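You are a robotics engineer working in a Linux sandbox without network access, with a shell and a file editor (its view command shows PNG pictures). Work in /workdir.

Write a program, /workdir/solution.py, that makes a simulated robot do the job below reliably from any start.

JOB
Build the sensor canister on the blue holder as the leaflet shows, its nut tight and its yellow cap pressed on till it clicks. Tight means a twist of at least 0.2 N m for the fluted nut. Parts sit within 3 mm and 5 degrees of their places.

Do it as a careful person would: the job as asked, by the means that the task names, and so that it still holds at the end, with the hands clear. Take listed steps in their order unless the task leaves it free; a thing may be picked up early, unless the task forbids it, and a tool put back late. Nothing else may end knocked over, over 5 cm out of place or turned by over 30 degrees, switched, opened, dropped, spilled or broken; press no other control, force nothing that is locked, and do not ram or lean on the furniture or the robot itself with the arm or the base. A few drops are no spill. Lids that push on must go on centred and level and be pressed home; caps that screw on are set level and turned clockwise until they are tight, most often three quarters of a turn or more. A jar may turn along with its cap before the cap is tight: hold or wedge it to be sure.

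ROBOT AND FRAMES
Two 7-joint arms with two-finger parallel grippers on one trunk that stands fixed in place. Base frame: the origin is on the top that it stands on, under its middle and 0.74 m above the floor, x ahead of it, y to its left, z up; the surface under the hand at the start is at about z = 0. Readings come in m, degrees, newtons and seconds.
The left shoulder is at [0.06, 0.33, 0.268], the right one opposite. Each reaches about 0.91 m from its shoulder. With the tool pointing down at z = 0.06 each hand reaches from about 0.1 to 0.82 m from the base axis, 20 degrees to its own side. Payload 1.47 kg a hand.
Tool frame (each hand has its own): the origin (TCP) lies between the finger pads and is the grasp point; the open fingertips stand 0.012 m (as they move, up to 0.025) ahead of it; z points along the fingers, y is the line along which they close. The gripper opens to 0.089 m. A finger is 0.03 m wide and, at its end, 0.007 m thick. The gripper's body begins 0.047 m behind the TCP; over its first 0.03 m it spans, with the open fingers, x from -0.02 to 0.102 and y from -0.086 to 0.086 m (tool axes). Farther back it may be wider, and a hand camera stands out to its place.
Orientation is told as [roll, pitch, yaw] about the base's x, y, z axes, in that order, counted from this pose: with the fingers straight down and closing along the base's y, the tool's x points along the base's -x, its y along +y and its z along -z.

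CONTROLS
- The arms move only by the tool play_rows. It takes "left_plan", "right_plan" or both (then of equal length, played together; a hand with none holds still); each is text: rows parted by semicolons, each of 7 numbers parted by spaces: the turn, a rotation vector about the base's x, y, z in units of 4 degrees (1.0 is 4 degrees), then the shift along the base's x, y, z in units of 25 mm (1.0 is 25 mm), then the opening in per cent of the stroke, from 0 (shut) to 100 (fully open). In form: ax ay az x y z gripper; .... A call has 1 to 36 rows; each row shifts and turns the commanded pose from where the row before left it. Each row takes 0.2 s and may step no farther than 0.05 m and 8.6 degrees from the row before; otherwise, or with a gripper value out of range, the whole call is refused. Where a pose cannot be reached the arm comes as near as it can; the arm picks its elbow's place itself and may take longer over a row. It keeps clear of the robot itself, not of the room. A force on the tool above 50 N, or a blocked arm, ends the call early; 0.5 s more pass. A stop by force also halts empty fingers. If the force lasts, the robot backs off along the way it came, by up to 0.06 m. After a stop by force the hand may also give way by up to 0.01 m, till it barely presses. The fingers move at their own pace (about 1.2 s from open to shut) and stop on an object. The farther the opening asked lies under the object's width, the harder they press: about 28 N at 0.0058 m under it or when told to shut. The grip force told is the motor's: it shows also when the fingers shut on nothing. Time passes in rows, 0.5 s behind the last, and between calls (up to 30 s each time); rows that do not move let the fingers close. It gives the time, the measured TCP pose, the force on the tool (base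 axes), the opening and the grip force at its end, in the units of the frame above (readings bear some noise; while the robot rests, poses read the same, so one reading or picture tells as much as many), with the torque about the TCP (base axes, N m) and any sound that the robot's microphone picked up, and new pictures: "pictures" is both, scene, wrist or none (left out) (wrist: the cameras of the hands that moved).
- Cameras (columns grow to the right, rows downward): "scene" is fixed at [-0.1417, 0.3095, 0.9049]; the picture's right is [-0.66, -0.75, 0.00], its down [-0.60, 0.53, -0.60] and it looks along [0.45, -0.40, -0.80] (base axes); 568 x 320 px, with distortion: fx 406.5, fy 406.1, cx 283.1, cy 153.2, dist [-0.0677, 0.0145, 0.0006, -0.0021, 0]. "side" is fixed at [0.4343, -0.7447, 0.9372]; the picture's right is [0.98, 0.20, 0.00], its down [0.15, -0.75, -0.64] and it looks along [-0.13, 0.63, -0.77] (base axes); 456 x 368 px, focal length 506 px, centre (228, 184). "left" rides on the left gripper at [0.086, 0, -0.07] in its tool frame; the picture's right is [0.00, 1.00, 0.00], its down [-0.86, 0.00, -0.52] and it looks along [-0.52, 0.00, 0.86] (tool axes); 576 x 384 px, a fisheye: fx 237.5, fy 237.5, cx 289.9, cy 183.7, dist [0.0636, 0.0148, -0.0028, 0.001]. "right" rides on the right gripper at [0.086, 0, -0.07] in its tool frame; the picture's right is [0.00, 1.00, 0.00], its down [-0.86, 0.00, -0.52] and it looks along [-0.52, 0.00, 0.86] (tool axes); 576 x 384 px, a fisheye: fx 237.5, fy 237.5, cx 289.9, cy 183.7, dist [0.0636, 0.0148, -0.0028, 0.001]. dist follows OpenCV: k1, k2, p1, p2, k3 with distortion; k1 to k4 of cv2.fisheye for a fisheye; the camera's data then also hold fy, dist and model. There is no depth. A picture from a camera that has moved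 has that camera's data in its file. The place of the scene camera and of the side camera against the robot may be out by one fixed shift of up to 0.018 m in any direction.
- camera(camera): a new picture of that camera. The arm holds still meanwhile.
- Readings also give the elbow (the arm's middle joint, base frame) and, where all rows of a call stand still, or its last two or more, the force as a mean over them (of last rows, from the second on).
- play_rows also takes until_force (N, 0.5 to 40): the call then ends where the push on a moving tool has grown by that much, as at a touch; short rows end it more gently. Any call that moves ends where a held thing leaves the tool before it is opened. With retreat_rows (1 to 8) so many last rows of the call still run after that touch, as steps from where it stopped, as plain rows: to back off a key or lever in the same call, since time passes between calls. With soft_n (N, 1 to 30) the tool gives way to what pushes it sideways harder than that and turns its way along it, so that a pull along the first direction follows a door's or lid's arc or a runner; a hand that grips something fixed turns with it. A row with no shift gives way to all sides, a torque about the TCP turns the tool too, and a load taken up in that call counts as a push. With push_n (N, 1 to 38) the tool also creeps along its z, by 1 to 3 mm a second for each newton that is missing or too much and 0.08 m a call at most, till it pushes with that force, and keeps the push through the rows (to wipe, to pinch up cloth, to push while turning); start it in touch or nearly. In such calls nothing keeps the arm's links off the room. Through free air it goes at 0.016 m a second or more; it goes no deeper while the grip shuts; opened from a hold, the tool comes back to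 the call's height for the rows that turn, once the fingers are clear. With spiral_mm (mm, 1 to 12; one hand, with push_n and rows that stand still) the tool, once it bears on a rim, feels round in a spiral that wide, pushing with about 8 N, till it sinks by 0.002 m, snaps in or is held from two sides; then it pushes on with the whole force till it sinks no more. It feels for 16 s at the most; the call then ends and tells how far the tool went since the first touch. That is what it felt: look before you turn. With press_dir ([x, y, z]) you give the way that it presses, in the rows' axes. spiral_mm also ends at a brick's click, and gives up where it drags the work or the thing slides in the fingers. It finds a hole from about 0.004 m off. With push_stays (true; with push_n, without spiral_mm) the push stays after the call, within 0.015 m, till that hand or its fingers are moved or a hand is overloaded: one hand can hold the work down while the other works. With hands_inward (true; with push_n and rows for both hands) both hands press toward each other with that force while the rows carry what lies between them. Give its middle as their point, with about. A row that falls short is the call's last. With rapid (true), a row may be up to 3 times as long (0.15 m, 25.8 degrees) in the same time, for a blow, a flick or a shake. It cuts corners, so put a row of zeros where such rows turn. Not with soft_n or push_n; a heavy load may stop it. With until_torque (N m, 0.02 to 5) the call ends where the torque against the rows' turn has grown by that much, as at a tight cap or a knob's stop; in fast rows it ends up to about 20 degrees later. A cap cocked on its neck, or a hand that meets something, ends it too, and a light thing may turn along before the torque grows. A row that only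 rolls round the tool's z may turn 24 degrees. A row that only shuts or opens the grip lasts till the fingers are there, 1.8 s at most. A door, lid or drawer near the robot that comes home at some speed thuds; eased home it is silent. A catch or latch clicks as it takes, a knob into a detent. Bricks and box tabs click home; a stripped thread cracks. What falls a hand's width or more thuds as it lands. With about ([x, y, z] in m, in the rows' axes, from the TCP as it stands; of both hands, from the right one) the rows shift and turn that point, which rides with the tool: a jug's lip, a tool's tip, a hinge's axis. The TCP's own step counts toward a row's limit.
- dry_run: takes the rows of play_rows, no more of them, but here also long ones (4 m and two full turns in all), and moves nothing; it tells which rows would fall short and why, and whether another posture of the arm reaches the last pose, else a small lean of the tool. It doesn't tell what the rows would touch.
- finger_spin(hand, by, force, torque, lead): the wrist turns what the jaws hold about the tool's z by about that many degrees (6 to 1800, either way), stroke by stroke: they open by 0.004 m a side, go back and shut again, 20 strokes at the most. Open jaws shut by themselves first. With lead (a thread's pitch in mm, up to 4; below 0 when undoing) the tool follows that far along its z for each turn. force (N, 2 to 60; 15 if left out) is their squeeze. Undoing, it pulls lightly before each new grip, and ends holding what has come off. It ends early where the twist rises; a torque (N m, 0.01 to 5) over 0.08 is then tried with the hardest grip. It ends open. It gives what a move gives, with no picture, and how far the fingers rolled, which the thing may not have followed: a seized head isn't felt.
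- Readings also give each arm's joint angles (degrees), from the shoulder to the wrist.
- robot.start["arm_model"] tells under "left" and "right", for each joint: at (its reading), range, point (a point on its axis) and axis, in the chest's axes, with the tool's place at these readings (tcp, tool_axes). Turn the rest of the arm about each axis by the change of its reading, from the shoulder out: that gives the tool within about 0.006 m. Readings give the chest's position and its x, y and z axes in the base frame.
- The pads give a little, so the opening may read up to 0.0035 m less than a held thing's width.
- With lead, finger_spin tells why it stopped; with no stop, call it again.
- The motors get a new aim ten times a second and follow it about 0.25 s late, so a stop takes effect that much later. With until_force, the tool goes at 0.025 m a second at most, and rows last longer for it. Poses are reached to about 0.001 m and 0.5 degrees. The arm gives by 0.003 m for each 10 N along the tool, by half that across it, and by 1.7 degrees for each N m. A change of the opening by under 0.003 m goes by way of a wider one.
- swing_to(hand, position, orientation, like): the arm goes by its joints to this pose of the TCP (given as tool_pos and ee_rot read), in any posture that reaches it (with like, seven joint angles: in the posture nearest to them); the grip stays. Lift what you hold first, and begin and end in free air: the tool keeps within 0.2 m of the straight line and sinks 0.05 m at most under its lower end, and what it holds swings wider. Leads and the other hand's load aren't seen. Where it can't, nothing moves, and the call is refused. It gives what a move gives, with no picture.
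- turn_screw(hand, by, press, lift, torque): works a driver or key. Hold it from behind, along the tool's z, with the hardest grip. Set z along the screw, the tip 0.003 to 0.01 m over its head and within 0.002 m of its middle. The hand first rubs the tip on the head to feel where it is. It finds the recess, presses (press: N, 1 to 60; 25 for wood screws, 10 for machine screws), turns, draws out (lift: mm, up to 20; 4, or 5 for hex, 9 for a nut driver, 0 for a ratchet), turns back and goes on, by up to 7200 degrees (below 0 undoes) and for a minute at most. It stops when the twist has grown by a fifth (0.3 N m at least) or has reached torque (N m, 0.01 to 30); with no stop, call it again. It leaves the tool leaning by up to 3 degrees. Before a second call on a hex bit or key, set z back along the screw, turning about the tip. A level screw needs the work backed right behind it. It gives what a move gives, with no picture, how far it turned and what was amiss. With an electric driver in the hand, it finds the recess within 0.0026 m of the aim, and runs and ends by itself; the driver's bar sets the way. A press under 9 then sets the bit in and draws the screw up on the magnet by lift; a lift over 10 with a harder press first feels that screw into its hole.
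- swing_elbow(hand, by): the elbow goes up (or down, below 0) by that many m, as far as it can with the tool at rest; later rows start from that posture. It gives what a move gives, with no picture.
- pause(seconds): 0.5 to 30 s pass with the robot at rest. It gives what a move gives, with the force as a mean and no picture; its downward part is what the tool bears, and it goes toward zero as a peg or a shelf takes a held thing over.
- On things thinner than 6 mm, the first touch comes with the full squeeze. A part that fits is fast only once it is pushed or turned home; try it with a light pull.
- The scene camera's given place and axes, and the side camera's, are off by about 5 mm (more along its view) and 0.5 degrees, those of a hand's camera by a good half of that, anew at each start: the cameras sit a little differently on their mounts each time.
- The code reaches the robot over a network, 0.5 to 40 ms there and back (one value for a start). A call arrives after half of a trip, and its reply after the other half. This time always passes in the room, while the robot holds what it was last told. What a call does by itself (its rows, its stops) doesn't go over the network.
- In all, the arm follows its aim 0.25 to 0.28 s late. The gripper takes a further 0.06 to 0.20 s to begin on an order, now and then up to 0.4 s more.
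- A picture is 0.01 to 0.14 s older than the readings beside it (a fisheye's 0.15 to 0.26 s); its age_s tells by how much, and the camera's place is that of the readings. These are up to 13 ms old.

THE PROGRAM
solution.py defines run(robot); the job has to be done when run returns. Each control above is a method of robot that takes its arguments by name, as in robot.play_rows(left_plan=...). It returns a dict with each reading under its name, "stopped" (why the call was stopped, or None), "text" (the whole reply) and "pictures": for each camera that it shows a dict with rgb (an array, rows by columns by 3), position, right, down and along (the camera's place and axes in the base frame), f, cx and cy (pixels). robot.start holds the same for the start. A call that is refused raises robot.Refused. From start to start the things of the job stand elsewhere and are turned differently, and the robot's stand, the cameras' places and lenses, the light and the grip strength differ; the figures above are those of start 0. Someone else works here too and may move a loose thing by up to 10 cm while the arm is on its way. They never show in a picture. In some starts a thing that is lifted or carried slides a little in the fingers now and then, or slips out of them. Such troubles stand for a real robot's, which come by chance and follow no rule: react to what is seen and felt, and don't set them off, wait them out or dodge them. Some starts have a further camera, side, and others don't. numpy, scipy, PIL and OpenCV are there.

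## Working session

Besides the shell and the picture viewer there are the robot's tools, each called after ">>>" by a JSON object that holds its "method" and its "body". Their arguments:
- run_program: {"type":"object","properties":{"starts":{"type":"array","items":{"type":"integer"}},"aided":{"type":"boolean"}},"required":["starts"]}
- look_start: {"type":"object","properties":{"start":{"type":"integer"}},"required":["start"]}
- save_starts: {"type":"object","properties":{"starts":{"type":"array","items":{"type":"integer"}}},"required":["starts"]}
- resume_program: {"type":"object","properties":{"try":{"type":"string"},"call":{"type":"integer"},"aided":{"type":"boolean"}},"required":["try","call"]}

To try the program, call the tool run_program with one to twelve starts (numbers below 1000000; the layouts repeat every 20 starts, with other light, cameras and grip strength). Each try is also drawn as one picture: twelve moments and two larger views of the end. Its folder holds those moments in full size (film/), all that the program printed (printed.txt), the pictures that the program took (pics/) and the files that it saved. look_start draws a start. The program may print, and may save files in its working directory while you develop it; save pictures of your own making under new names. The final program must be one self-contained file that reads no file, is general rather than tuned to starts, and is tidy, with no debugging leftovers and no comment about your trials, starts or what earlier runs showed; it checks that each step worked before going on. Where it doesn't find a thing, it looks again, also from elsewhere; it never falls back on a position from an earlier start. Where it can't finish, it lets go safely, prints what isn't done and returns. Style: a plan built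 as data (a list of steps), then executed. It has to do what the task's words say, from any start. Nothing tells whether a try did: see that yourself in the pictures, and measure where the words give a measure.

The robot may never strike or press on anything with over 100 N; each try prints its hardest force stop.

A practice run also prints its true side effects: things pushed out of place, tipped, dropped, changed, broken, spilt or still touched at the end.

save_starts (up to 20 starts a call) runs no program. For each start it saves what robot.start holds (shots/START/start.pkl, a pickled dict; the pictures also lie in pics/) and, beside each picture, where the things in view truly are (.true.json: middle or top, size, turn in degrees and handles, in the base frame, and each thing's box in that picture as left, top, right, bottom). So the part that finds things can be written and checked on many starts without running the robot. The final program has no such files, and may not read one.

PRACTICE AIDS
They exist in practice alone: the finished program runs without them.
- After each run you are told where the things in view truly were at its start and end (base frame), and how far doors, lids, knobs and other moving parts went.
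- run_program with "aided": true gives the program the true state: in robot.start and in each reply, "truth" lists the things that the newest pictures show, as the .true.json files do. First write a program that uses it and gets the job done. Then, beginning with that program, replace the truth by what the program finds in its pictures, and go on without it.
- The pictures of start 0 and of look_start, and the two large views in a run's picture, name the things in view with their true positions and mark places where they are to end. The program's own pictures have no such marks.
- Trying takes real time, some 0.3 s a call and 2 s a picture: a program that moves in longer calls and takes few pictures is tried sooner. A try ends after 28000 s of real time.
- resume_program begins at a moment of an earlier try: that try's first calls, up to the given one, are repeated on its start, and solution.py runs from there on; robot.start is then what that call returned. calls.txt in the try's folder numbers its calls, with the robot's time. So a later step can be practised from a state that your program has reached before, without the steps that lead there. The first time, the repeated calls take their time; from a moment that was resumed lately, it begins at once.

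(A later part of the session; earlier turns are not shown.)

>>> {"method": "run_program", "body": {"starts": [40,46,48,51,52,54,55,56,57,59], "aided": true}}

```text
start 40: the program ran to its end; ended at 725 s after 339 calls; force stops 0; side effects: none; picture: runs/028_start40/film.png
truly, at the start (base frame, m): canister foot middle [0.249, 0.117, 0.079], turned -76.0 degrees; ballast disc middle [0.44, -0.097, 0.006], turned -13.0 degrees; ballast disc middle [0.373, 0.219, 0.006], turned 161.0 degrees; nylon spacer middle [0.302, -0.057, 0.005], turned 74.0 degrees; ring battery middle [0.353, 0.287, 0.007], turned 125.0 degrees; logger board middle [0.469, -0.036, 0.006], turned 18.0 degrees; force stave middle [0.392, -0.2, 0.054], turned -90.0 degrees; force stave middle [0.392, -0.255, 0.054], turned -90.0 degrees; force stave middle [0.392, -0.31, 0.054], turned -90.0 degrees; force stave middle [0.452, -0.2, 0.054], turned -90.0 degrees; force stave middle [0.452, -0.255, 0.054], turned -90.0 degrees; force stave middle [0.452, -0.31, 0.054], turned -90.0 degrees; canister lid middle [0.275, -0.156, 0.012], turned 41.0 degrees; fluted nut middle [0.295, 0.027, 0.008], turned 121.0 degrees; marker cap middle [0.22, -0.244, 0.008], turned -171.0 degrees; leaflet middle [0.617, -0.153, 0.133], turned -91.0 degrees
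truly, at the end (base frame, m): canister foot middle [0.357, -0.05, 0.085], turned -92.0 degrees; ballast disc middle [0.357, -0.05, 0.04], turned -24.0 degrees; ballast disc middle [0.357, -0.05, 0.052], turned 161.0 degrees; nylon spacer middle [0.357, -0.05, 0.063], turned 57.0 degrees; ring battery middle [0.357, -0.05, 0.075], turned 124.0 degrees; logger board middle [0.357, -0.05, 0.088], turned 9.0 degrees; force stave middle [0.343, -0.072, 0.068], turned -32.0 degrees; force stave middle [0.371, -0.028, 0.068], turned 148.0 degrees; force stave middle [0.369, -0.073, 0.068], turned 29.0 degrees; force stave middle [0.345, -0.027, 0.068], turned -152.0 degrees; force stave middle [0.331, -0.049, 0.068], turned -92.0 degrees; force stave middle [0.383, -0.051, 0.068], turned 88.0 degrees; canister lid middle [0.358, -0.05, 0.122], turned 50.0 degrees; fluted nut middle [0.357, -0.05, 0.142], turned 86.0 degrees; marker cap middle [0.357, -0.05, 0.163], turned -161.0 degrees; leaflet middle [0.617, -0.153, 0.133], turned -91.0 degrees
set stave 3, pads outward: the stave is not seen in its place
tighten the nut: the nut is not tight
sim 725 spirals ['tave', 'tave']
The canister is built.

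start 46: the program ran to its end; ended at 735 s after 370 calls; force stops 0; side effects: none; picture: runs/028_start46/film.png
truly, at the start (base frame, m): canister foot middle [0.206, 0.297, 0.079], turned 122.0 degrees; ballast disc middle [0.437, 0.003, 0.006], turned -79.0 degrees; ballast disc middle [0.292, 0.135, 0.006], turned 84.0 degrees; nylon spacer middle [0.395, 0.097, 0.005], turned 35.0 degrees; ring battery middle [0.445, -0.067, 0.007], turned 179.0 degrees; logger board middle [0.254, 0.047, 0.006], turned 65.0 degrees; force stave middle [0.392, -0.15, 0.054], turned -90.0 degrees; force stave middle [0.392, -0.205, 0.054], turned -90.0 degrees; force stave middle [0.392, -0.26, 0.054], turned -90.0 degrees; force stave middle [0.452, -0.15, 0.054], turned -90.0 degrees; force stave middle [0.452, -0.205, 0.054], turned -90.0 degrees; force stave middle [0.452, -0.26, 0.054], turned -90.0 degrees; canister lid middle [0.147, 0.001, 0.012], turned 95.0 degrees; fluted nut middle [0.229, -0.082, 0.008], turned 126.0 degrees; marker cap middle [0.461, -0.317, 0.008], turned 95.0 degrees; leaflet middle [0.599, -0.057, 0.133], turned -87.0 degrees
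truly, at the end (base frame, m): canister foot middle [0.357, 0.0, 0.085], turned 90.0 degrees; ballast disc middle [0.357, 0.0, 0.052], turned -76.0 degrees; ballast disc middle [0.357, -0.001, 0.04], turned 88.0 degrees; nylon spacer middle [0.357, -0.001, 0.063], turned 34.0 degrees; ring battery middle [0.357, 0.0, 0.075], turned -177.0 degrees; force stave middle [0.37, 0.022, 0.068], turned 149.0 degrees; force stave middle [0.344, -0.023, 0.068], turned -31.0 degrees; force stave middle [0.37, -0.023, 0.068], turned 29.0 degrees; force stave middle [0.344, 0.023, 0.068], turned -151.0 degrees; force stave middle [0.332, 0.0, 0.068], turned -90.0 degrees; force stave middle [0.383, -0.001, 0.068], turned 89.0 degrees; canister lid middle [0.357, 0.0, 0.122], turned 91.0 degrees; fluted nut middle [0.357, -0.001, 0.142], turned 98.0 degrees; marker cap middle [0.357, -0.001, 0.163], turned 95.0 degrees; leaflet middle [0.599, -0.057, 0.133], turned -87.0 degrees
set stave 4, pads outward: the fingers missed the stave
set stave 6, pads outward: the stave lay where no hand could pinch it
set stave 6, pads outward: the stave lay where no hand could pinch it
sim 735 spirals ['tave', 'tave', 'tave']
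The canister is built.

start 48: the program ran to its end; ended at 415 s after 189 calls; force stops 0; side effects: none; picture: runs/028_start48/film.png
truly, at the start (base frame, m): canister foot middle [0.205, -0.061, 0.079], turned 148.0 degrees; ballast disc middle [0.177, 0.16, 0.006], turned 113.0 degrees; ballast disc middle [0.432, -0.067, 0.006], turned 9.0 degrees; nylon spacer middle [0.441, 0.019, 0.005], turned 132.0 degrees; ring battery middle [0.326, 0.201, 0.007], turned 51.0 degrees; logger board middle [0.38, 0.066, 0.006], turned -149.0 degrees; force stave middle [0.392, -0.2, 0.054], turned -90.0 degrees; force stave middle [0.392, -0.255, 0.054], turned -90.0 degrees; force stave middle [0.392, -0.31, 0.054], turned -90.0 degrees; force stave middle [0.452, -0.2, 0.054], turned -90.0 degrees; force stave middle [0.452, -0.255, 0.054], turned -90.0 degrees; force stave middle [0.452, -0.31, 0.054], turned -90.0 degrees; canister lid middle [0.592, -0.306, 0.012], turned -29.0 degrees; fluted nut middle [0.309, 0.066, 0.008], turned 146.0 degrees; marker cap middle [0.212, -0.178, 0.008], turned -141.0 degrees; leaflet middle [0.602, 0.008, 0.133], turned -85.0 degrees
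truly, at the end (base frame, m): canister foot middle [0.357, -0.05, 0.085], turned 148.0 degrees; ballast disc middle [0.276, 0.04, 0.006], turned 109.0 degrees; ballast disc middle [0.357, -0.05, 0.04], turned 9.0 degrees; nylon spacer middle [0.357, -0.05, 0.051], turned 134.0 degrees; ring battery middle [0.326, 0.201, 0.007], turned 51.0 degrees; logger board middle [0.38, 0.066, 0.006], turned -149.0 degrees; force stave middle [0.392, -0.2, 0.054], turned -90.0 degrees; force stave middle [0.392, -0.255, 0.054], turned -90.0 degrees; force stave middle [0.392, -0.31, 0.054], turned -90.0 degrees; force stave middle [0.452, -0.2, 0.054], turned -90.0 degrees; force stave middle [0.452, -0.255, 0.054], turned -90.0 degrees; force stave middle [0.452, -0.31, 0.054], turned -90.0 degrees; canister lid middle [0.592, -0.306, 0.012], turned -29.0 degrees; fluted nut middle [0.309, 0.066, 0.008], turned 146.0 degrees; marker cap middle [0.212, -0.178, 0.008], turned -141.0 degrees; thread cap middle [0.307, -0.703, 0.112], turned -90.0 degrees
thread on the spacer: the spacer is not seen in its place
thread on the spacer: the spacer is no longer where it was
thread on the spacer: the spacer is no longer where it was
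thread on the spacer: the spacer lay where no hand could pinch it
thread on the spacer: the right arm finds no way
thread on the spacer: the right arm finds no way
thread on the spacer: the right arm finds no way
thread on the spacer: the right arm finds no way
sim 388 spirals []
Not done: thread on the spacer; thread on the battery; thread on the logger board; set stave 1, pads outward; set stave 2, pads outward; set stave 3, pads outward; set stave 4, pads outward; set stave 5, pads outward; set stave 6, pads outward; put the lid on; put the nut on; tighten the nut; put the cap on; press the cap till it clicks; stand clear

start 51: the program ran to its end; ended at 555 s after 281 calls; force stops 0; side effects: none; picture: runs/028_start51/film.png
truly, at the start (base frame, m): canister foot middle [0.328, -0.197, 0.079], turned -132.0 degrees; ballast disc middle [0.209, -0.119, 0.006], turned 171.0 degrees; ballast disc middle [0.097, -0.169, 0.006], turned -142.0 degrees; nylon spacer middle [0.425, -0.309, 0.005], turned 0.0 degrees; ring battery middle [0.349, -0.117, 0.007], turned -145.0 degrees; logger board middle [0.413, -0.091, 0.006], turned 30.0 degrees; force stave middle [0.56, -0.288, 0.054], turned -45.0 degrees; force stave middle [0.599, -0.327, 0.054], turned -45.0 degrees; force stave middle [0.638, -0.366, 0.054], turned -45.0 degrees; force stave middle [0.602, -0.246, 0.054], turned -45.0 degrees; force stave middle [0.641, -0.285, 0.054], turned -45.0 degrees; force stave middle [0.68, -0.324, 0.054], turned -45.0 degrees; canister lid middle [0.452, -0.462, 0.012], turned -57.0 degrees; fluted nut middle [0.487, -0.566, 0.008], turned 42.0 degrees; marker cap middle [0.457, -0.351, 0.008], turned -131.0 degrees; leaflet middle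 [0.546, 0.03, 0.133], turned -42.0 degrees
truly, at the end (base frame, m): canister foot middle [0.429, -0.207, 0.085], turned -104.0 degrees; ballast disc middle [0.429, -0.207, 0.04], turned -115.0 degrees; ballast disc middle [0.43, -0.207, 0.052], turned -142.0 degrees; nylon spacer middle [0.43, -0.207, 0.063], turned -5.0 degrees; ring battery middle [0.43, -0.207, 0.075], turned -137.0 degrees; logger board middle [0.43, -0.207, 0.088], turned 21.0 degrees; force stave middle [0.436, -0.231, 0.068], turned 16.0 degrees; force stave middle [0.455, -0.214, 0.068], turned 76.0 degrees; force stave middle [0.422, -0.183, 0.068], turned -164.0 degrees; force stave middle [0.447, -0.189, 0.068], turned 136.0 degrees; force stave middle [0.404, -0.201, 0.068], turned -104.0 degrees; force stave middle [0.411, -0.226, 0.068], turned -44.0 degrees; canister lid middle [0.43, -0.208, 0.122], turned -46.0 degrees; fluted nut middle [0.429, -0.207, 0.142], turned 49.0 degrees; marker cap middle [0.429, -0.207, 0.163], turned -129.0 degrees; leaflet middle [0.546, 0.03, 0.133], turned -42.0 degrees
sim 555 spirals ['tave', 'tave', 'nut']
The canister is built.

start 52: the program ran to its end; ended at 563 s after 276 calls; force stops 0; side effects: none; picture: runs/028_start52/film.png
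truly, at the start (base frame, m): canister foot middle [0.363, -0.12, 0.079], turned 89.0 degrees; ballast disc middle [0.439, -0.337, 0.006], turned 102.0 degrees; ballast disc middle [0.207, -0.089, 0.006], turned -3.0 degrees; nylon spacer middle [0.271, 0.046, 0.005], turned 43.0 degrees; ring battery middle [0.518, -0.136, 0.007], turned 93.0 degrees; logger board middle [0.302, -0.265, 0.006], turned -144.0 degrees; force stave middle [0.56, -0.288, 0.054], turned -45.0 degrees; force stave middle [0.599, -0.327, 0.054], turned -45.0 degrees; force stave middle [0.638, -0.366, 0.054], turned -45.0 degrees; force stave middle [0.602, -0.246, 0.054], turned -45.0 degrees; force stave middle [0.641, -0.285, 0.054], turned -45.0 degrees; force stave middle [0.68, -0.324, 0.054], turned -45.0 degrees; canister lid middle [0.536, -0.487, 0.012], turned -93.0 degrees; fluted nut middle [0.521, -0.354, 0.008], turned 20.0 degrees; marker cap middle [0.409, -0.397, 0.008], turned -15.0 degrees; leaflet middle [0.596, 0.005, 0.133], turned -43.0 degrees
truly, at the end (base frame, m): canister foot middle [0.429, -0.207, 0.085], turned 134.0 degrees; ballast disc middle [0.429, -0.207, 0.04], turned 97.0 degrees; ballast disc middle [0.429, -0.207, 0.052], turned -4.0 degrees; nylon spacer middle [0.429, -0.207, 0.063], turned 34.0 degrees; ring battery middle [0.429, -0.207, 0.075], turned 90.0 degrees; logger board middle [0.429, -0.207, 0.088], turned -150.0 degrees; force stave middle [0.435, -0.231, 0.068], turned 14.0 degrees; force stave middle [0.455, -0.215, 0.068], turned 74.0 degrees; force stave middle [0.423, -0.182, 0.068], turned -166.0 degrees; force stave middle [0.448, -0.19, 0.068], turned 134.0 degrees; force stave middle [0.411, -0.226, 0.068], turned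 -46.0 degrees; force stave middle [0.404, -0.2, 0.068], turned -106.0 degrees; canister lid middle [0.429, -0.208, 0.122], turned -97.0 degrees; fluted nut middle [0.429, -0.207, 0.142], turned 0.0 degrees; marker cap middle [0.429, -0.207, 0.163], turned -36.0 degrees; leaflet middle [0.596, 0.005, 0.133], turned -43.0 degrees
sim 563 spirals ['tave']
The canister is built.

start 54: the program ran to its end; ended at 559 s after 276 calls; force stops 0; side effects: none; picture: runs/028_start54/film.png
truly, at the start (base frame, m): canister foot middle [0.221, 0.202, 0.079], turned 106.0 degrees; ballast disc middle [0.316, 0.144, 0.006], turned 52.0 degrees; ballast disc middle [0.423, -0.125, 0.006], turned 63.0 degrees; nylon spacer middle [0.375, -0.055, 0.005], turned -108.0 degrees; ring battery middle [0.412, 0.02, 0.007], turned -113.0 degrees; logger board middle [0.137, 0.01, 0.006], turned 53.0 degrees; force stave middle [0.342, -0.25, 0.054], turned -90.0 degrees; force stave middle [0.342, -0.305, 0.054], turned -90.0 degrees; force stave middle [0.342, -0.36, 0.054], turned -90.0 degrees; force stave middle [0.402, -0.25, 0.054], turned -90.0 degrees; force stave middle [0.402, -0.305, 0.054], turned -90.0 degrees; force stave middle [0.402, -0.36, 0.054], turned -90.0 degrees; canister lid middle [0.223, -0.128, 0.012], turned -74.0 degrees; fluted nut middle [0.223, -0.391, 0.008], turned -28.0 degrees; marker cap middle [0.145, -0.248, 0.008], turned -25.0 degrees; tennis ball middle [0.294, -0.552, 0.037], turned -70.0 degrees
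truly, at the end (base frame, m): canister foot middle [0.307, -0.1, 0.085], turned 89.0 degrees; ballast disc middle [0.307, -0.1, 0.052], turned 49.0 degrees; ballast disc middle [0.307, -0.1, 0.04], turned 58.0 degrees; nylon spacer middle [0.307, -0.1, 0.063], turned -107.0 degrees; ring battery middle [0.307, -0.1, 0.075], turned -112.0 degrees; logger board middle [0.307, -0.099, 0.088], turned 57.0 degrees; force stave middle [0.32, -0.078, 0.068], turned 149.0 degrees; force stave middle [0.319, -0.123, 0.068], turned 29.0 degrees; force stave middle [0.333, -0.101, 0.068], turned 89.0 degrees; force stave middle [0.295, -0.077, 0.068], turned -151.0 degrees; force stave middle [0.293, -0.122, 0.068], turned -31.0 degrees; force stave middle [0.281, -0.1, 0.068], turned -91.0 degrees; canister lid middle [0.307, -0.1, 0.122], turned -64.0 degrees; fluted nut middle [0.307, -0.1, 0.142], turned -70.0 degrees; marker cap middle [0.307, -0.1, 0.163], turned -25.0 degrees; leaflet middle [0.586, -0.1, 0.133], turned -90.0 degrees
sim 559 spirals ['tave']
The canister is built.

start 55: the program ran to its end; ended at 574 s after 278 calls; force stops 0; side effects: none; picture: runs/028_start55/film.png
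truly, at the start (base frame, m): canister foot middle [0.167, -0.062, 0.079], turned 116.0 degrees; ballast disc middle [0.183, 0.192, 0.006], turned -2.0 degrees; ballast disc middle [0.42, 0.005, 0.006], turned 166.0 degrees; nylon spacer middle [0.286, 0.05, 0.005], turned 162.0 degrees; ring battery middle [0.442, -0.103, 0.007], turned 73.0 degrees; logger board middle [0.327, -0.2, 0.006], turned -73.0 degrees; force stave middle [0.392, -0.25, 0.054], turned -90.0 degrees; force stave middle [0.392, -0.305, 0.054], turned -90.0 degrees; force stave middle [0.392, -0.36, 0.054], turned -90.0 degrees; force stave middle [0.452, -0.25, 0.054], turned -90.0 degrees; force stave middle [0.452, -0.305, 0.054], turned -90.0 degrees; force stave middle [0.452, -0.36, 0.054], turned -90.0 degrees; canister lid middle [0.183, -0.183, 0.012], turned 107.0 degrees; fluted nut middle [0.26, -0.314, 0.008], turned -175.0 degrees; marker cap middle [0.518, -0.393, 0.008], turned 47.0 degrees; leaflet middle [0.623, -0.106, 0.133], turned -90.0 degrees
truly, at the end (base frame, m): canister foot middle [0.357, -0.1, 0.085], turned 88.0 degrees; ballast disc middle [0.357, -0.1, 0.052], turned 26.0 degrees; ballast disc middle [0.357, -0.1, 0.04], turned 164.0 degrees; nylon spacer middle [0.357, -0.1, 0.063], turned 143.0 degrees; ring battery middle [0.357, -0.1, 0.075], turned 69.0 degrees; logger board middle [0.357, -0.1, 0.088], turned -81.0 degrees; force stave middle [0.371, -0.078, 0.068], turned 148.0 degrees; force stave middle [0.383, -0.101, 0.068], turned 89.0 degrees; force stave middle [0.369, -0.122, 0.068], turned 28.0 degrees; force stave middle [0.345, -0.078, 0.068], turned -152.0 degrees; force stave middle [0.343, -0.122, 0.068], turned -32.0 degrees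; force stave middle [0.331, -0.099, 0.068], turned -92.0 degrees; canister lid middle [0.357, -0.1, 0.122], turned 102.0 degrees; fluted nut middle [0.357, -0.1, 0.142], turned 162.0 degrees; marker cap middle [0.357, -0.1, 0.164], turned 21.0 degrees; leaflet middle [0.623, -0.106, 0.133], turned -90.0 degrees
sim 574 spirals ['tave', 'tave']
The canister is built.

start 56: the program ran to its end; ended at 601 s after 280 calls; force stops 0; side effects: none; picture: runs/028_start56/film.png
truly, at the start (base frame, m): canister foot middle [0.509, -0.176, 0.079], turned -3.0 degrees; ballast disc middle [0.379, 0.043, 0.006], turned -143.0 degrees; ballast disc middle [0.307, -0.001, 0.006], turned 33.0 degrees; nylon spacer middle [0.301, -0.072, 0.005], turned 128.0 degrees; ring battery middle [0.312, -0.283, 0.007], turned -6.0 degrees; logger board middle [0.428, -0.11, 0.006], turned 45.0 degrees; force stave middle [0.56, -0.288, 0.054], turned -45.0 degrees; force stave middle [0.599, -0.327, 0.054], turned -45.0 degrees; force stave middle [0.638, -0.366, 0.054], turned -45.0 degrees; force stave middle [0.602, -0.246, 0.054], turned -45.0 degrees; force stave middle [0.641, -0.285, 0.054], turned -45.0 degrees; force stave middle [0.68, -0.324, 0.054], turned -45.0 degrees; canister lid middle [0.253, -0.13, 0.012], turned 126.0 degrees; fluted nut middle [0.295, -0.435, 0.008], turned 134.0 degrees; marker cap middle [0.468, -0.378, 0.008], turned -149.0 degrees; leaflet middle [0.626, -0.01, 0.133], turned -45.0 degrees
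truly, at the end (base frame, m): canister foot middle [0.429, -0.207, 0.085], turned 13.0 degrees; ballast disc middle [0.43, -0.207, 0.052], turned -145.0 degrees; ballast disc middle [0.43, -0.207, 0.04], turned 29.0 degrees; nylon spacer middle [0.43, -0.207, 0.063], turned 125.0 degrees; ring battery middle [0.429, -0.207, 0.075], turned -3.0 degrees; logger board middle [0.429, -0.207, 0.088], turned 42.0 degrees; force stave middle [0.435, -0.232, 0.068], turned 13.0 degrees; force stave middle [0.454, -0.214, 0.068], turned 73.0 degrees; force stave middle [0.423, -0.183, 0.068], turned -167.0 degrees; force stave middle [0.448, -0.189, 0.068], turned 133.0 degrees; force stave middle [0.41, -0.225, 0.068], turned -47.0 degrees; force stave middle [0.404, -0.199, 0.068], turned -107.0 degrees; canister lid middle [0.429, -0.207, 0.122], turned 136.0 degrees; fluted nut middle [0.429, -0.207, 0.142], turned 101.0 degrees; marker cap middle [0.429, -0.207, 0.163], turned -170.0 degrees; leaflet middle [0.626, -0.01, 0.133], turned -45.0 degrees
sim 601 spirals ['tave', 'tave', 'tave']
The canister is built.

start 57: the program ran to its end; ended at 758 s after 328 calls; force stops 0; side effects: none; picture: runs/028_start57/film.png
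truly, at the start (base frame, m): canister foot middle [0.174, 0.247, 0.079], turned 90.0 degrees; ballast disc middle [0.266, 0.209, 0.006], turned 88.0 degrees; ballast disc middle [0.275, -0.011, 0.006], turned 105.0 degrees; nylon spacer middle [0.419, 0.021, 0.005], turned -86.0 degrees; ring battery middle [0.435, -0.106, 0.007], turned -104.0 degrees; logger board middle [0.406, 0.1, 0.006], turned 126.0 degrees; force stave middle [0.392, -0.2, 0.054], turned -90.0 degrees; force stave middle [0.392, -0.255, 0.054], turned -90.0 degrees; force stave middle [0.392, -0.31, 0.054], turned -90.0 degrees; force stave middle [0.452, -0.2, 0.054], turned -90.0 degrees; force stave middle [0.452, -0.255, 0.054], turned -90.0 degrees; force stave middle [0.452, -0.31, 0.054], turned -90.0 degrees; canister lid middle [0.242, -0.228, 0.012], turned -11.0 degrees; fluted nut middle [0.209, -0.055, 0.008], turned -123.0 degrees; marker cap middle [0.533, -0.381, 0.008], turned 53.0 degrees; tennis ball middle [0.307, -0.41, 0.037], turned -59.0 degrees
truly, at the end (base frame, m): canister foot middle [0.357, -0.05, 0.085], turned 88.0 degrees; ballast disc middle [0.357, -0.05, 0.052], turned 84.0 degrees; ballast disc middle [0.357, -0.05, 0.04], turned 103.0 degrees; nylon spacer middle [0.357, -0.05, 0.063], turned -80.0 degrees; ring battery middle [0.357, -0.051, 0.075], turned -102.0 degrees; logger board middle [0.357, -0.05, 0.088], turned 116.0 degrees; force stave middle [0.371, -0.028, 0.068], turned 148.0 degrees; force stave middle [0.369, -0.072, 0.068], turned 28.0 degrees; force stave middle [0.382, -0.051, 0.068], turned 88.0 degrees; force stave middle [0.332, -0.049, 0.068], turned -92.0 degrees; force stave middle [0.343, -0.072, 0.068], turned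 -32.0 degrees; force stave middle [0.345, -0.027, 0.068], turned -153.0 degrees; canister lid middle [0.357, -0.051, 0.122], turned -14.0 degrees; fluted nut middle [0.357, -0.05, 0.142], turned -153.0 degrees; marker cap middle [0.357, -0.05, 0.163], turned 51.0 degrees; leaflet middle [0.624, -0.043, 0.133], turned -89.0 degrees
set the foot into the holder: the foot slipped out of the fingers
sim 758 spirals ['tave', 'tave', 'tave', 'tave', 'tave']
The canister is built.

start 59: the program ran to its end; ended at 764 s after 347 calls; force stops 0; side effects: none; picture: runs/028_start59/film.png
truly, at the start (base frame, m): canister foot middle [0.223, 0.057, 0.079], turned 62.0 degrees; ballast disc middle [0.409, 0.142, 0.006], turned -13.0 degrees; ballast disc middle [0.252, 0.175, 0.006], turned 73.0 degrees; nylon spacer middle [0.252, -0.142, 0.005], turned 18.0 degrees; ring battery middle [0.326, 0.039, 0.007], turned 12.0 degrees; logger board middle [0.409, -0.039, 0.006], turned -11.0 degrees; force stave middle [0.342, -0.2, 0.054], turned -90.0 degrees; force stave middle [0.342, -0.255, 0.054], turned -90.0 degrees; force stave middle [0.342, -0.31, 0.054], turned -90.0 degrees; force stave middle [0.402, -0.2, 0.054], turned -90.0 degrees; force stave middle [0.402, -0.255, 0.054], turned -90.0 degrees; force stave middle [0.402, -0.31, 0.054], turned -90.0 degrees; canister lid middle [0.467, -0.385, 0.012], turned 125.0 degrees; fluted nut middle [0.184, -0.242, 0.008], turned 59.0 degrees; marker cap middle [0.21, -0.071, 0.008], turned 21.0 degrees; tennis ball middle [0.333, -0.507, 0.037], turned -63.0 degrees
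truly, at the end (base frame, m): canister foot middle [0.307, -0.05, 0.085], turned 28.0 degrees; ballast disc middle [0.307, -0.05, 0.052], turned -16.0 degrees; ballast disc middle [0.308, -0.05, 0.04], turned 67.0 degrees; nylon spacer middle [0.307, -0.05, 0.063], turned 20.0 degrees; ring battery middle [0.307, -0.05, 0.075], turned 9.0 degrees; logger board middle [0.307, -0.05, 0.088], turned -25.0 degrees; force stave middle [0.319, -0.071, 0.068], turned 29.0 degrees; force stave middle [0.294, -0.072, 0.068], turned -32.0 degrees; force stave middle [0.333, -0.051, 0.068], turned 89.0 degrees; force stave middle [0.295, -0.027, 0.068], turned -152.0 degrees; force stave middle [0.281, -0.049, 0.068], turned -92.0 degrees; force stave middle [0.321, -0.028, 0.068], turned 148.0 degrees; canister lid middle [0.307, -0.05, 0.122], turned 25.0 degrees; fluted nut middle [0.307, -0.05, 0.142], turned 33.0 degrees; marker cap middle [0.307, -0.05, 0.163], turned 26.0 degrees; leaflet middle [0.574, -0.039, 0.133], turned -89.0 degrees
put the lid on: the lid slipped out of the fingers
sim 764 spirals ['tave', 'tave', 'tave', 'tave']
The canister is built.
```

```bash
cd /workdir; ls; ls runs | tail -15; wc -l src/*.py; cat tmp/lg.sh; cat tmp/dev.py | head -80
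```

```text
build.sh
pics
runs
shots
solution.py
src
src_v1
src_v2a
src_v2b
src_v2c
src_v2d
src_v2e
src_v2f
start0
tmp
027_start47
027_start49
027_start50
027_start53
027_start58
028_start40
028_start46
028_start48
028_start51
028_start52
028_start54
028_start55
028_start56
028_start57
028_start59
  154 src/a_base.py
  199 src/b_view.py
  221 src/c_things.py
  322 src/d_find.py
  201 src/e_arm.py
   66 src/f_space.py
  115 src/g_scene.py
  380 src/h_pilot.py
  411 src/i_job.py
 2069 total
#!/bin/bash
# lg.sh run from to [width]
awk -v a=$2 -v b=$3 '/^#/{n=substr($1,2)+0} n>=a && n<=b' /workdir/runs/$1/log.txt | sed -E 's/ w[0-9]+//; s/thread_ring\/|bring_over_rod\/|approach\/follow\/|set_stave\///g; s/ Tz [-0-9.]+//; s/; the commanded pose.*//; s/the force on the tool changed by as much as was asked/TOUCH/; s/truth-belief \(tool axes\)/T-B/' | cut -c1-${4:-190}
import sys,glob,pickle,os,time
for _f in sorted(glob.glob('/workdir/src/*.py')): exec(compile(open(_f).read(),_f,'exec'))
np.set_printoptions(precision=2,suppress=True,linewidth=200)
def tool_of(l,h): return Pose(np.array(l[h+'_tool_pos']),Rotation.from_euler('xyz',l[h+'_ee_rot'],degrees=True).as_matrix()@FINGERS_DOWN)
RUNS={int(d.split('start')[-1]):d for d in sorted(glob.glob('/workdir/runs/01[23]_start*'))}
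NAMES='R1 L1 L2 R2 R3 RN0 RN1 RN2 LN0 LN1 LN2'.split()
def load_survey(n,mode='tool'):
    s=pickle.load(open(f'/workdir/shots/{n}/start.pkl','rb'))
    lens={h:Lens(s['pictures'][h]) for h in ('left','right')}
    V={}
    for k in NAMES:
        p,l=pickle.load(open(f'{RUNS[n]}/{k}.pkl','rb')); h='right' if k[0]=='R' else 'left'
        t=tool_of(l,h)
        if mode=='cam': t=Pose(p['position'],Rotation.from_matrix(np.array([p[k] for k in ('right','down','along')]).T).as_matrix())@CAMERA_MOUNT.inverse()
        V[k]=View(lens[h],p['rgb'],t,l[h+'_finger_gap']); V[k].rgb=p['rgb']
    T,H,a=pickle.load(open(f'{RUNS[n]}/truth.pkl','rb'))
    return V,lens,T,Pose.upright(H[0],H[1],0,np.degrees(a))
def show(ims,cols=None,f='/workdir/tmp/v.png'):
    ims=[i if i.dtype==np.uint8 else np.clip(i*255,0,255).astype(np.uint8) for i in ims]
    ims=[i if i.ndim==3 else np.dstack([i]*3) for i in ims]; cols=cols or len(ims)
    H=max(i.shape[0] for i in ims); W=max(i.shape[1] for i in ims)
    ims=[cv2.copyMakeBorder(np.ascontiguousarray(i),0,H-i.shape[0],0,W-i.shape[1],0) for i in ims]
    while len(ims)%cols: ims.append(ims[0]*0)
    cv2.imwrite(f,np.vstack([np.hstack(ims[i:i+cols]) for i in range(0,len(ims),cols)])[...,::-1])
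def crop(v,X,pts=None,half=40,scale=4,label='',gamma=1):
    c=v.project(np.array(X,float)).round().astype(int)
    M=np.array([[scale,0,(half-c[0])*scale],[0,scale,(half-c[1])*scale]],float)
    im=cv2.warpAffine(v.rgb,M,(int(2*half*scale),int(2*half*scale)),flags=cv2.INTER_CUBIC)
    if gamma!=1: im=(255*(im/255.)**(1/gamma)).astype(np.uint8)
    if pts is not None:
        if isinstance(pts,Edges): pts=pts.points[pts.weights>0]
        for u in (v.project(pts)-c+half)*scale: cv2.circle(im,(int(round(u[0])),int(round(u[1]))),1 if scale>5 else 0,(255,0,255),-1)
    cv2.putText(im,label,(3,12),0,0.4,(255,255,0)); return im
KINDS={'canister foot':FOOT,'ballast disc':DISC,'nylon spacer':SPACER,'ring battery':BATTERY,'logger board':BOARD,'canister lid':LID,'fluted nut':NUT,'marker cap':CAP}
def load_cal(n,f='cal0'):
    V,lens,T,H=load_survey(n); C=pickle.load(open(f'/workdir/tmp/{f}.pkl','rb'))[n]
    for h in lens: lens[h].correct(C[h])
    return V,lens,T,H
def marks(T,H,foot=False):
    return [(holder_edges,H)]+[(KINDS[t['name']].edges,Pose.upright(*t['centre'][:2])) for t in T if t['name'] in KINDS and (foot or 'foot' not in t['name'])]
X4={'left':[3.01,-2.16,1.22,-0.39,0.24,0.06],'right':[-2.38,-1.38,5.94,0.17,0.21,0.07]}
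def load_view(f,h,lens=None,err=None):
    p,l=pickle.load(open(f,'rb'))
    if lens is None: lens=Lens(p); lens.correct(X4[h] if err is None else err)
    v=View(lens,p['rgb'],tool_of(l,h),l[h+'_finger_gap']); v.rgb=p['rgb']; v.l=l; return v
FAR=NAMES[:5]
KN={k.name:k for k in ROUND_KINDS+[STAVE]}
def lv(run,k,lens=None):
    d=pickle.load(open(glob.glob(f'/workdir/runs/{run}/v{k:03d}.pkl')[0],'rb')); rgb=cv2.imdecode(d['rgb'],1)
    if lens is None: lens=Lens(d['lens']); lens.correct(d['error'])
    v=View(lens,rgb,Pose(*d['tool']),d['gap']); v.rgb=rgb; v.d=d; v.T=d['truth']
    v.built=[Part(KN[k],Pose(*p[:2])) for k,p in d['built']]; v.loose=[Part(KN[k],Pose(*p[:2])) for k,p in d['loose']]
    v.holder=d['holder'] and Pose(*d['holder']); v.rack=d['rack'] and Pose(*d['rack'])
    v.kind,v.grip=(KN[d['load'][0]],Pose(*d['load'][1])) if d['load'] else (None,None)
    v.held=v.grip and v.tool@v.grip
    return v
def idx(run,where='',step=''):
    out=[]
    for l in open(f'/workdir/runs/{run}/log.txt'):
        if l.startswith('=='): st=l
        if l.startswith('#'):
            k=int(l.split()[0][1:]); w=l.split()[4]
            if os.path.exists(f'/workdir/runs/{run}/v{k:03d}.pkl') and w.endswith(where) and step in st and k not in out: out.append(k)
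    return out
```

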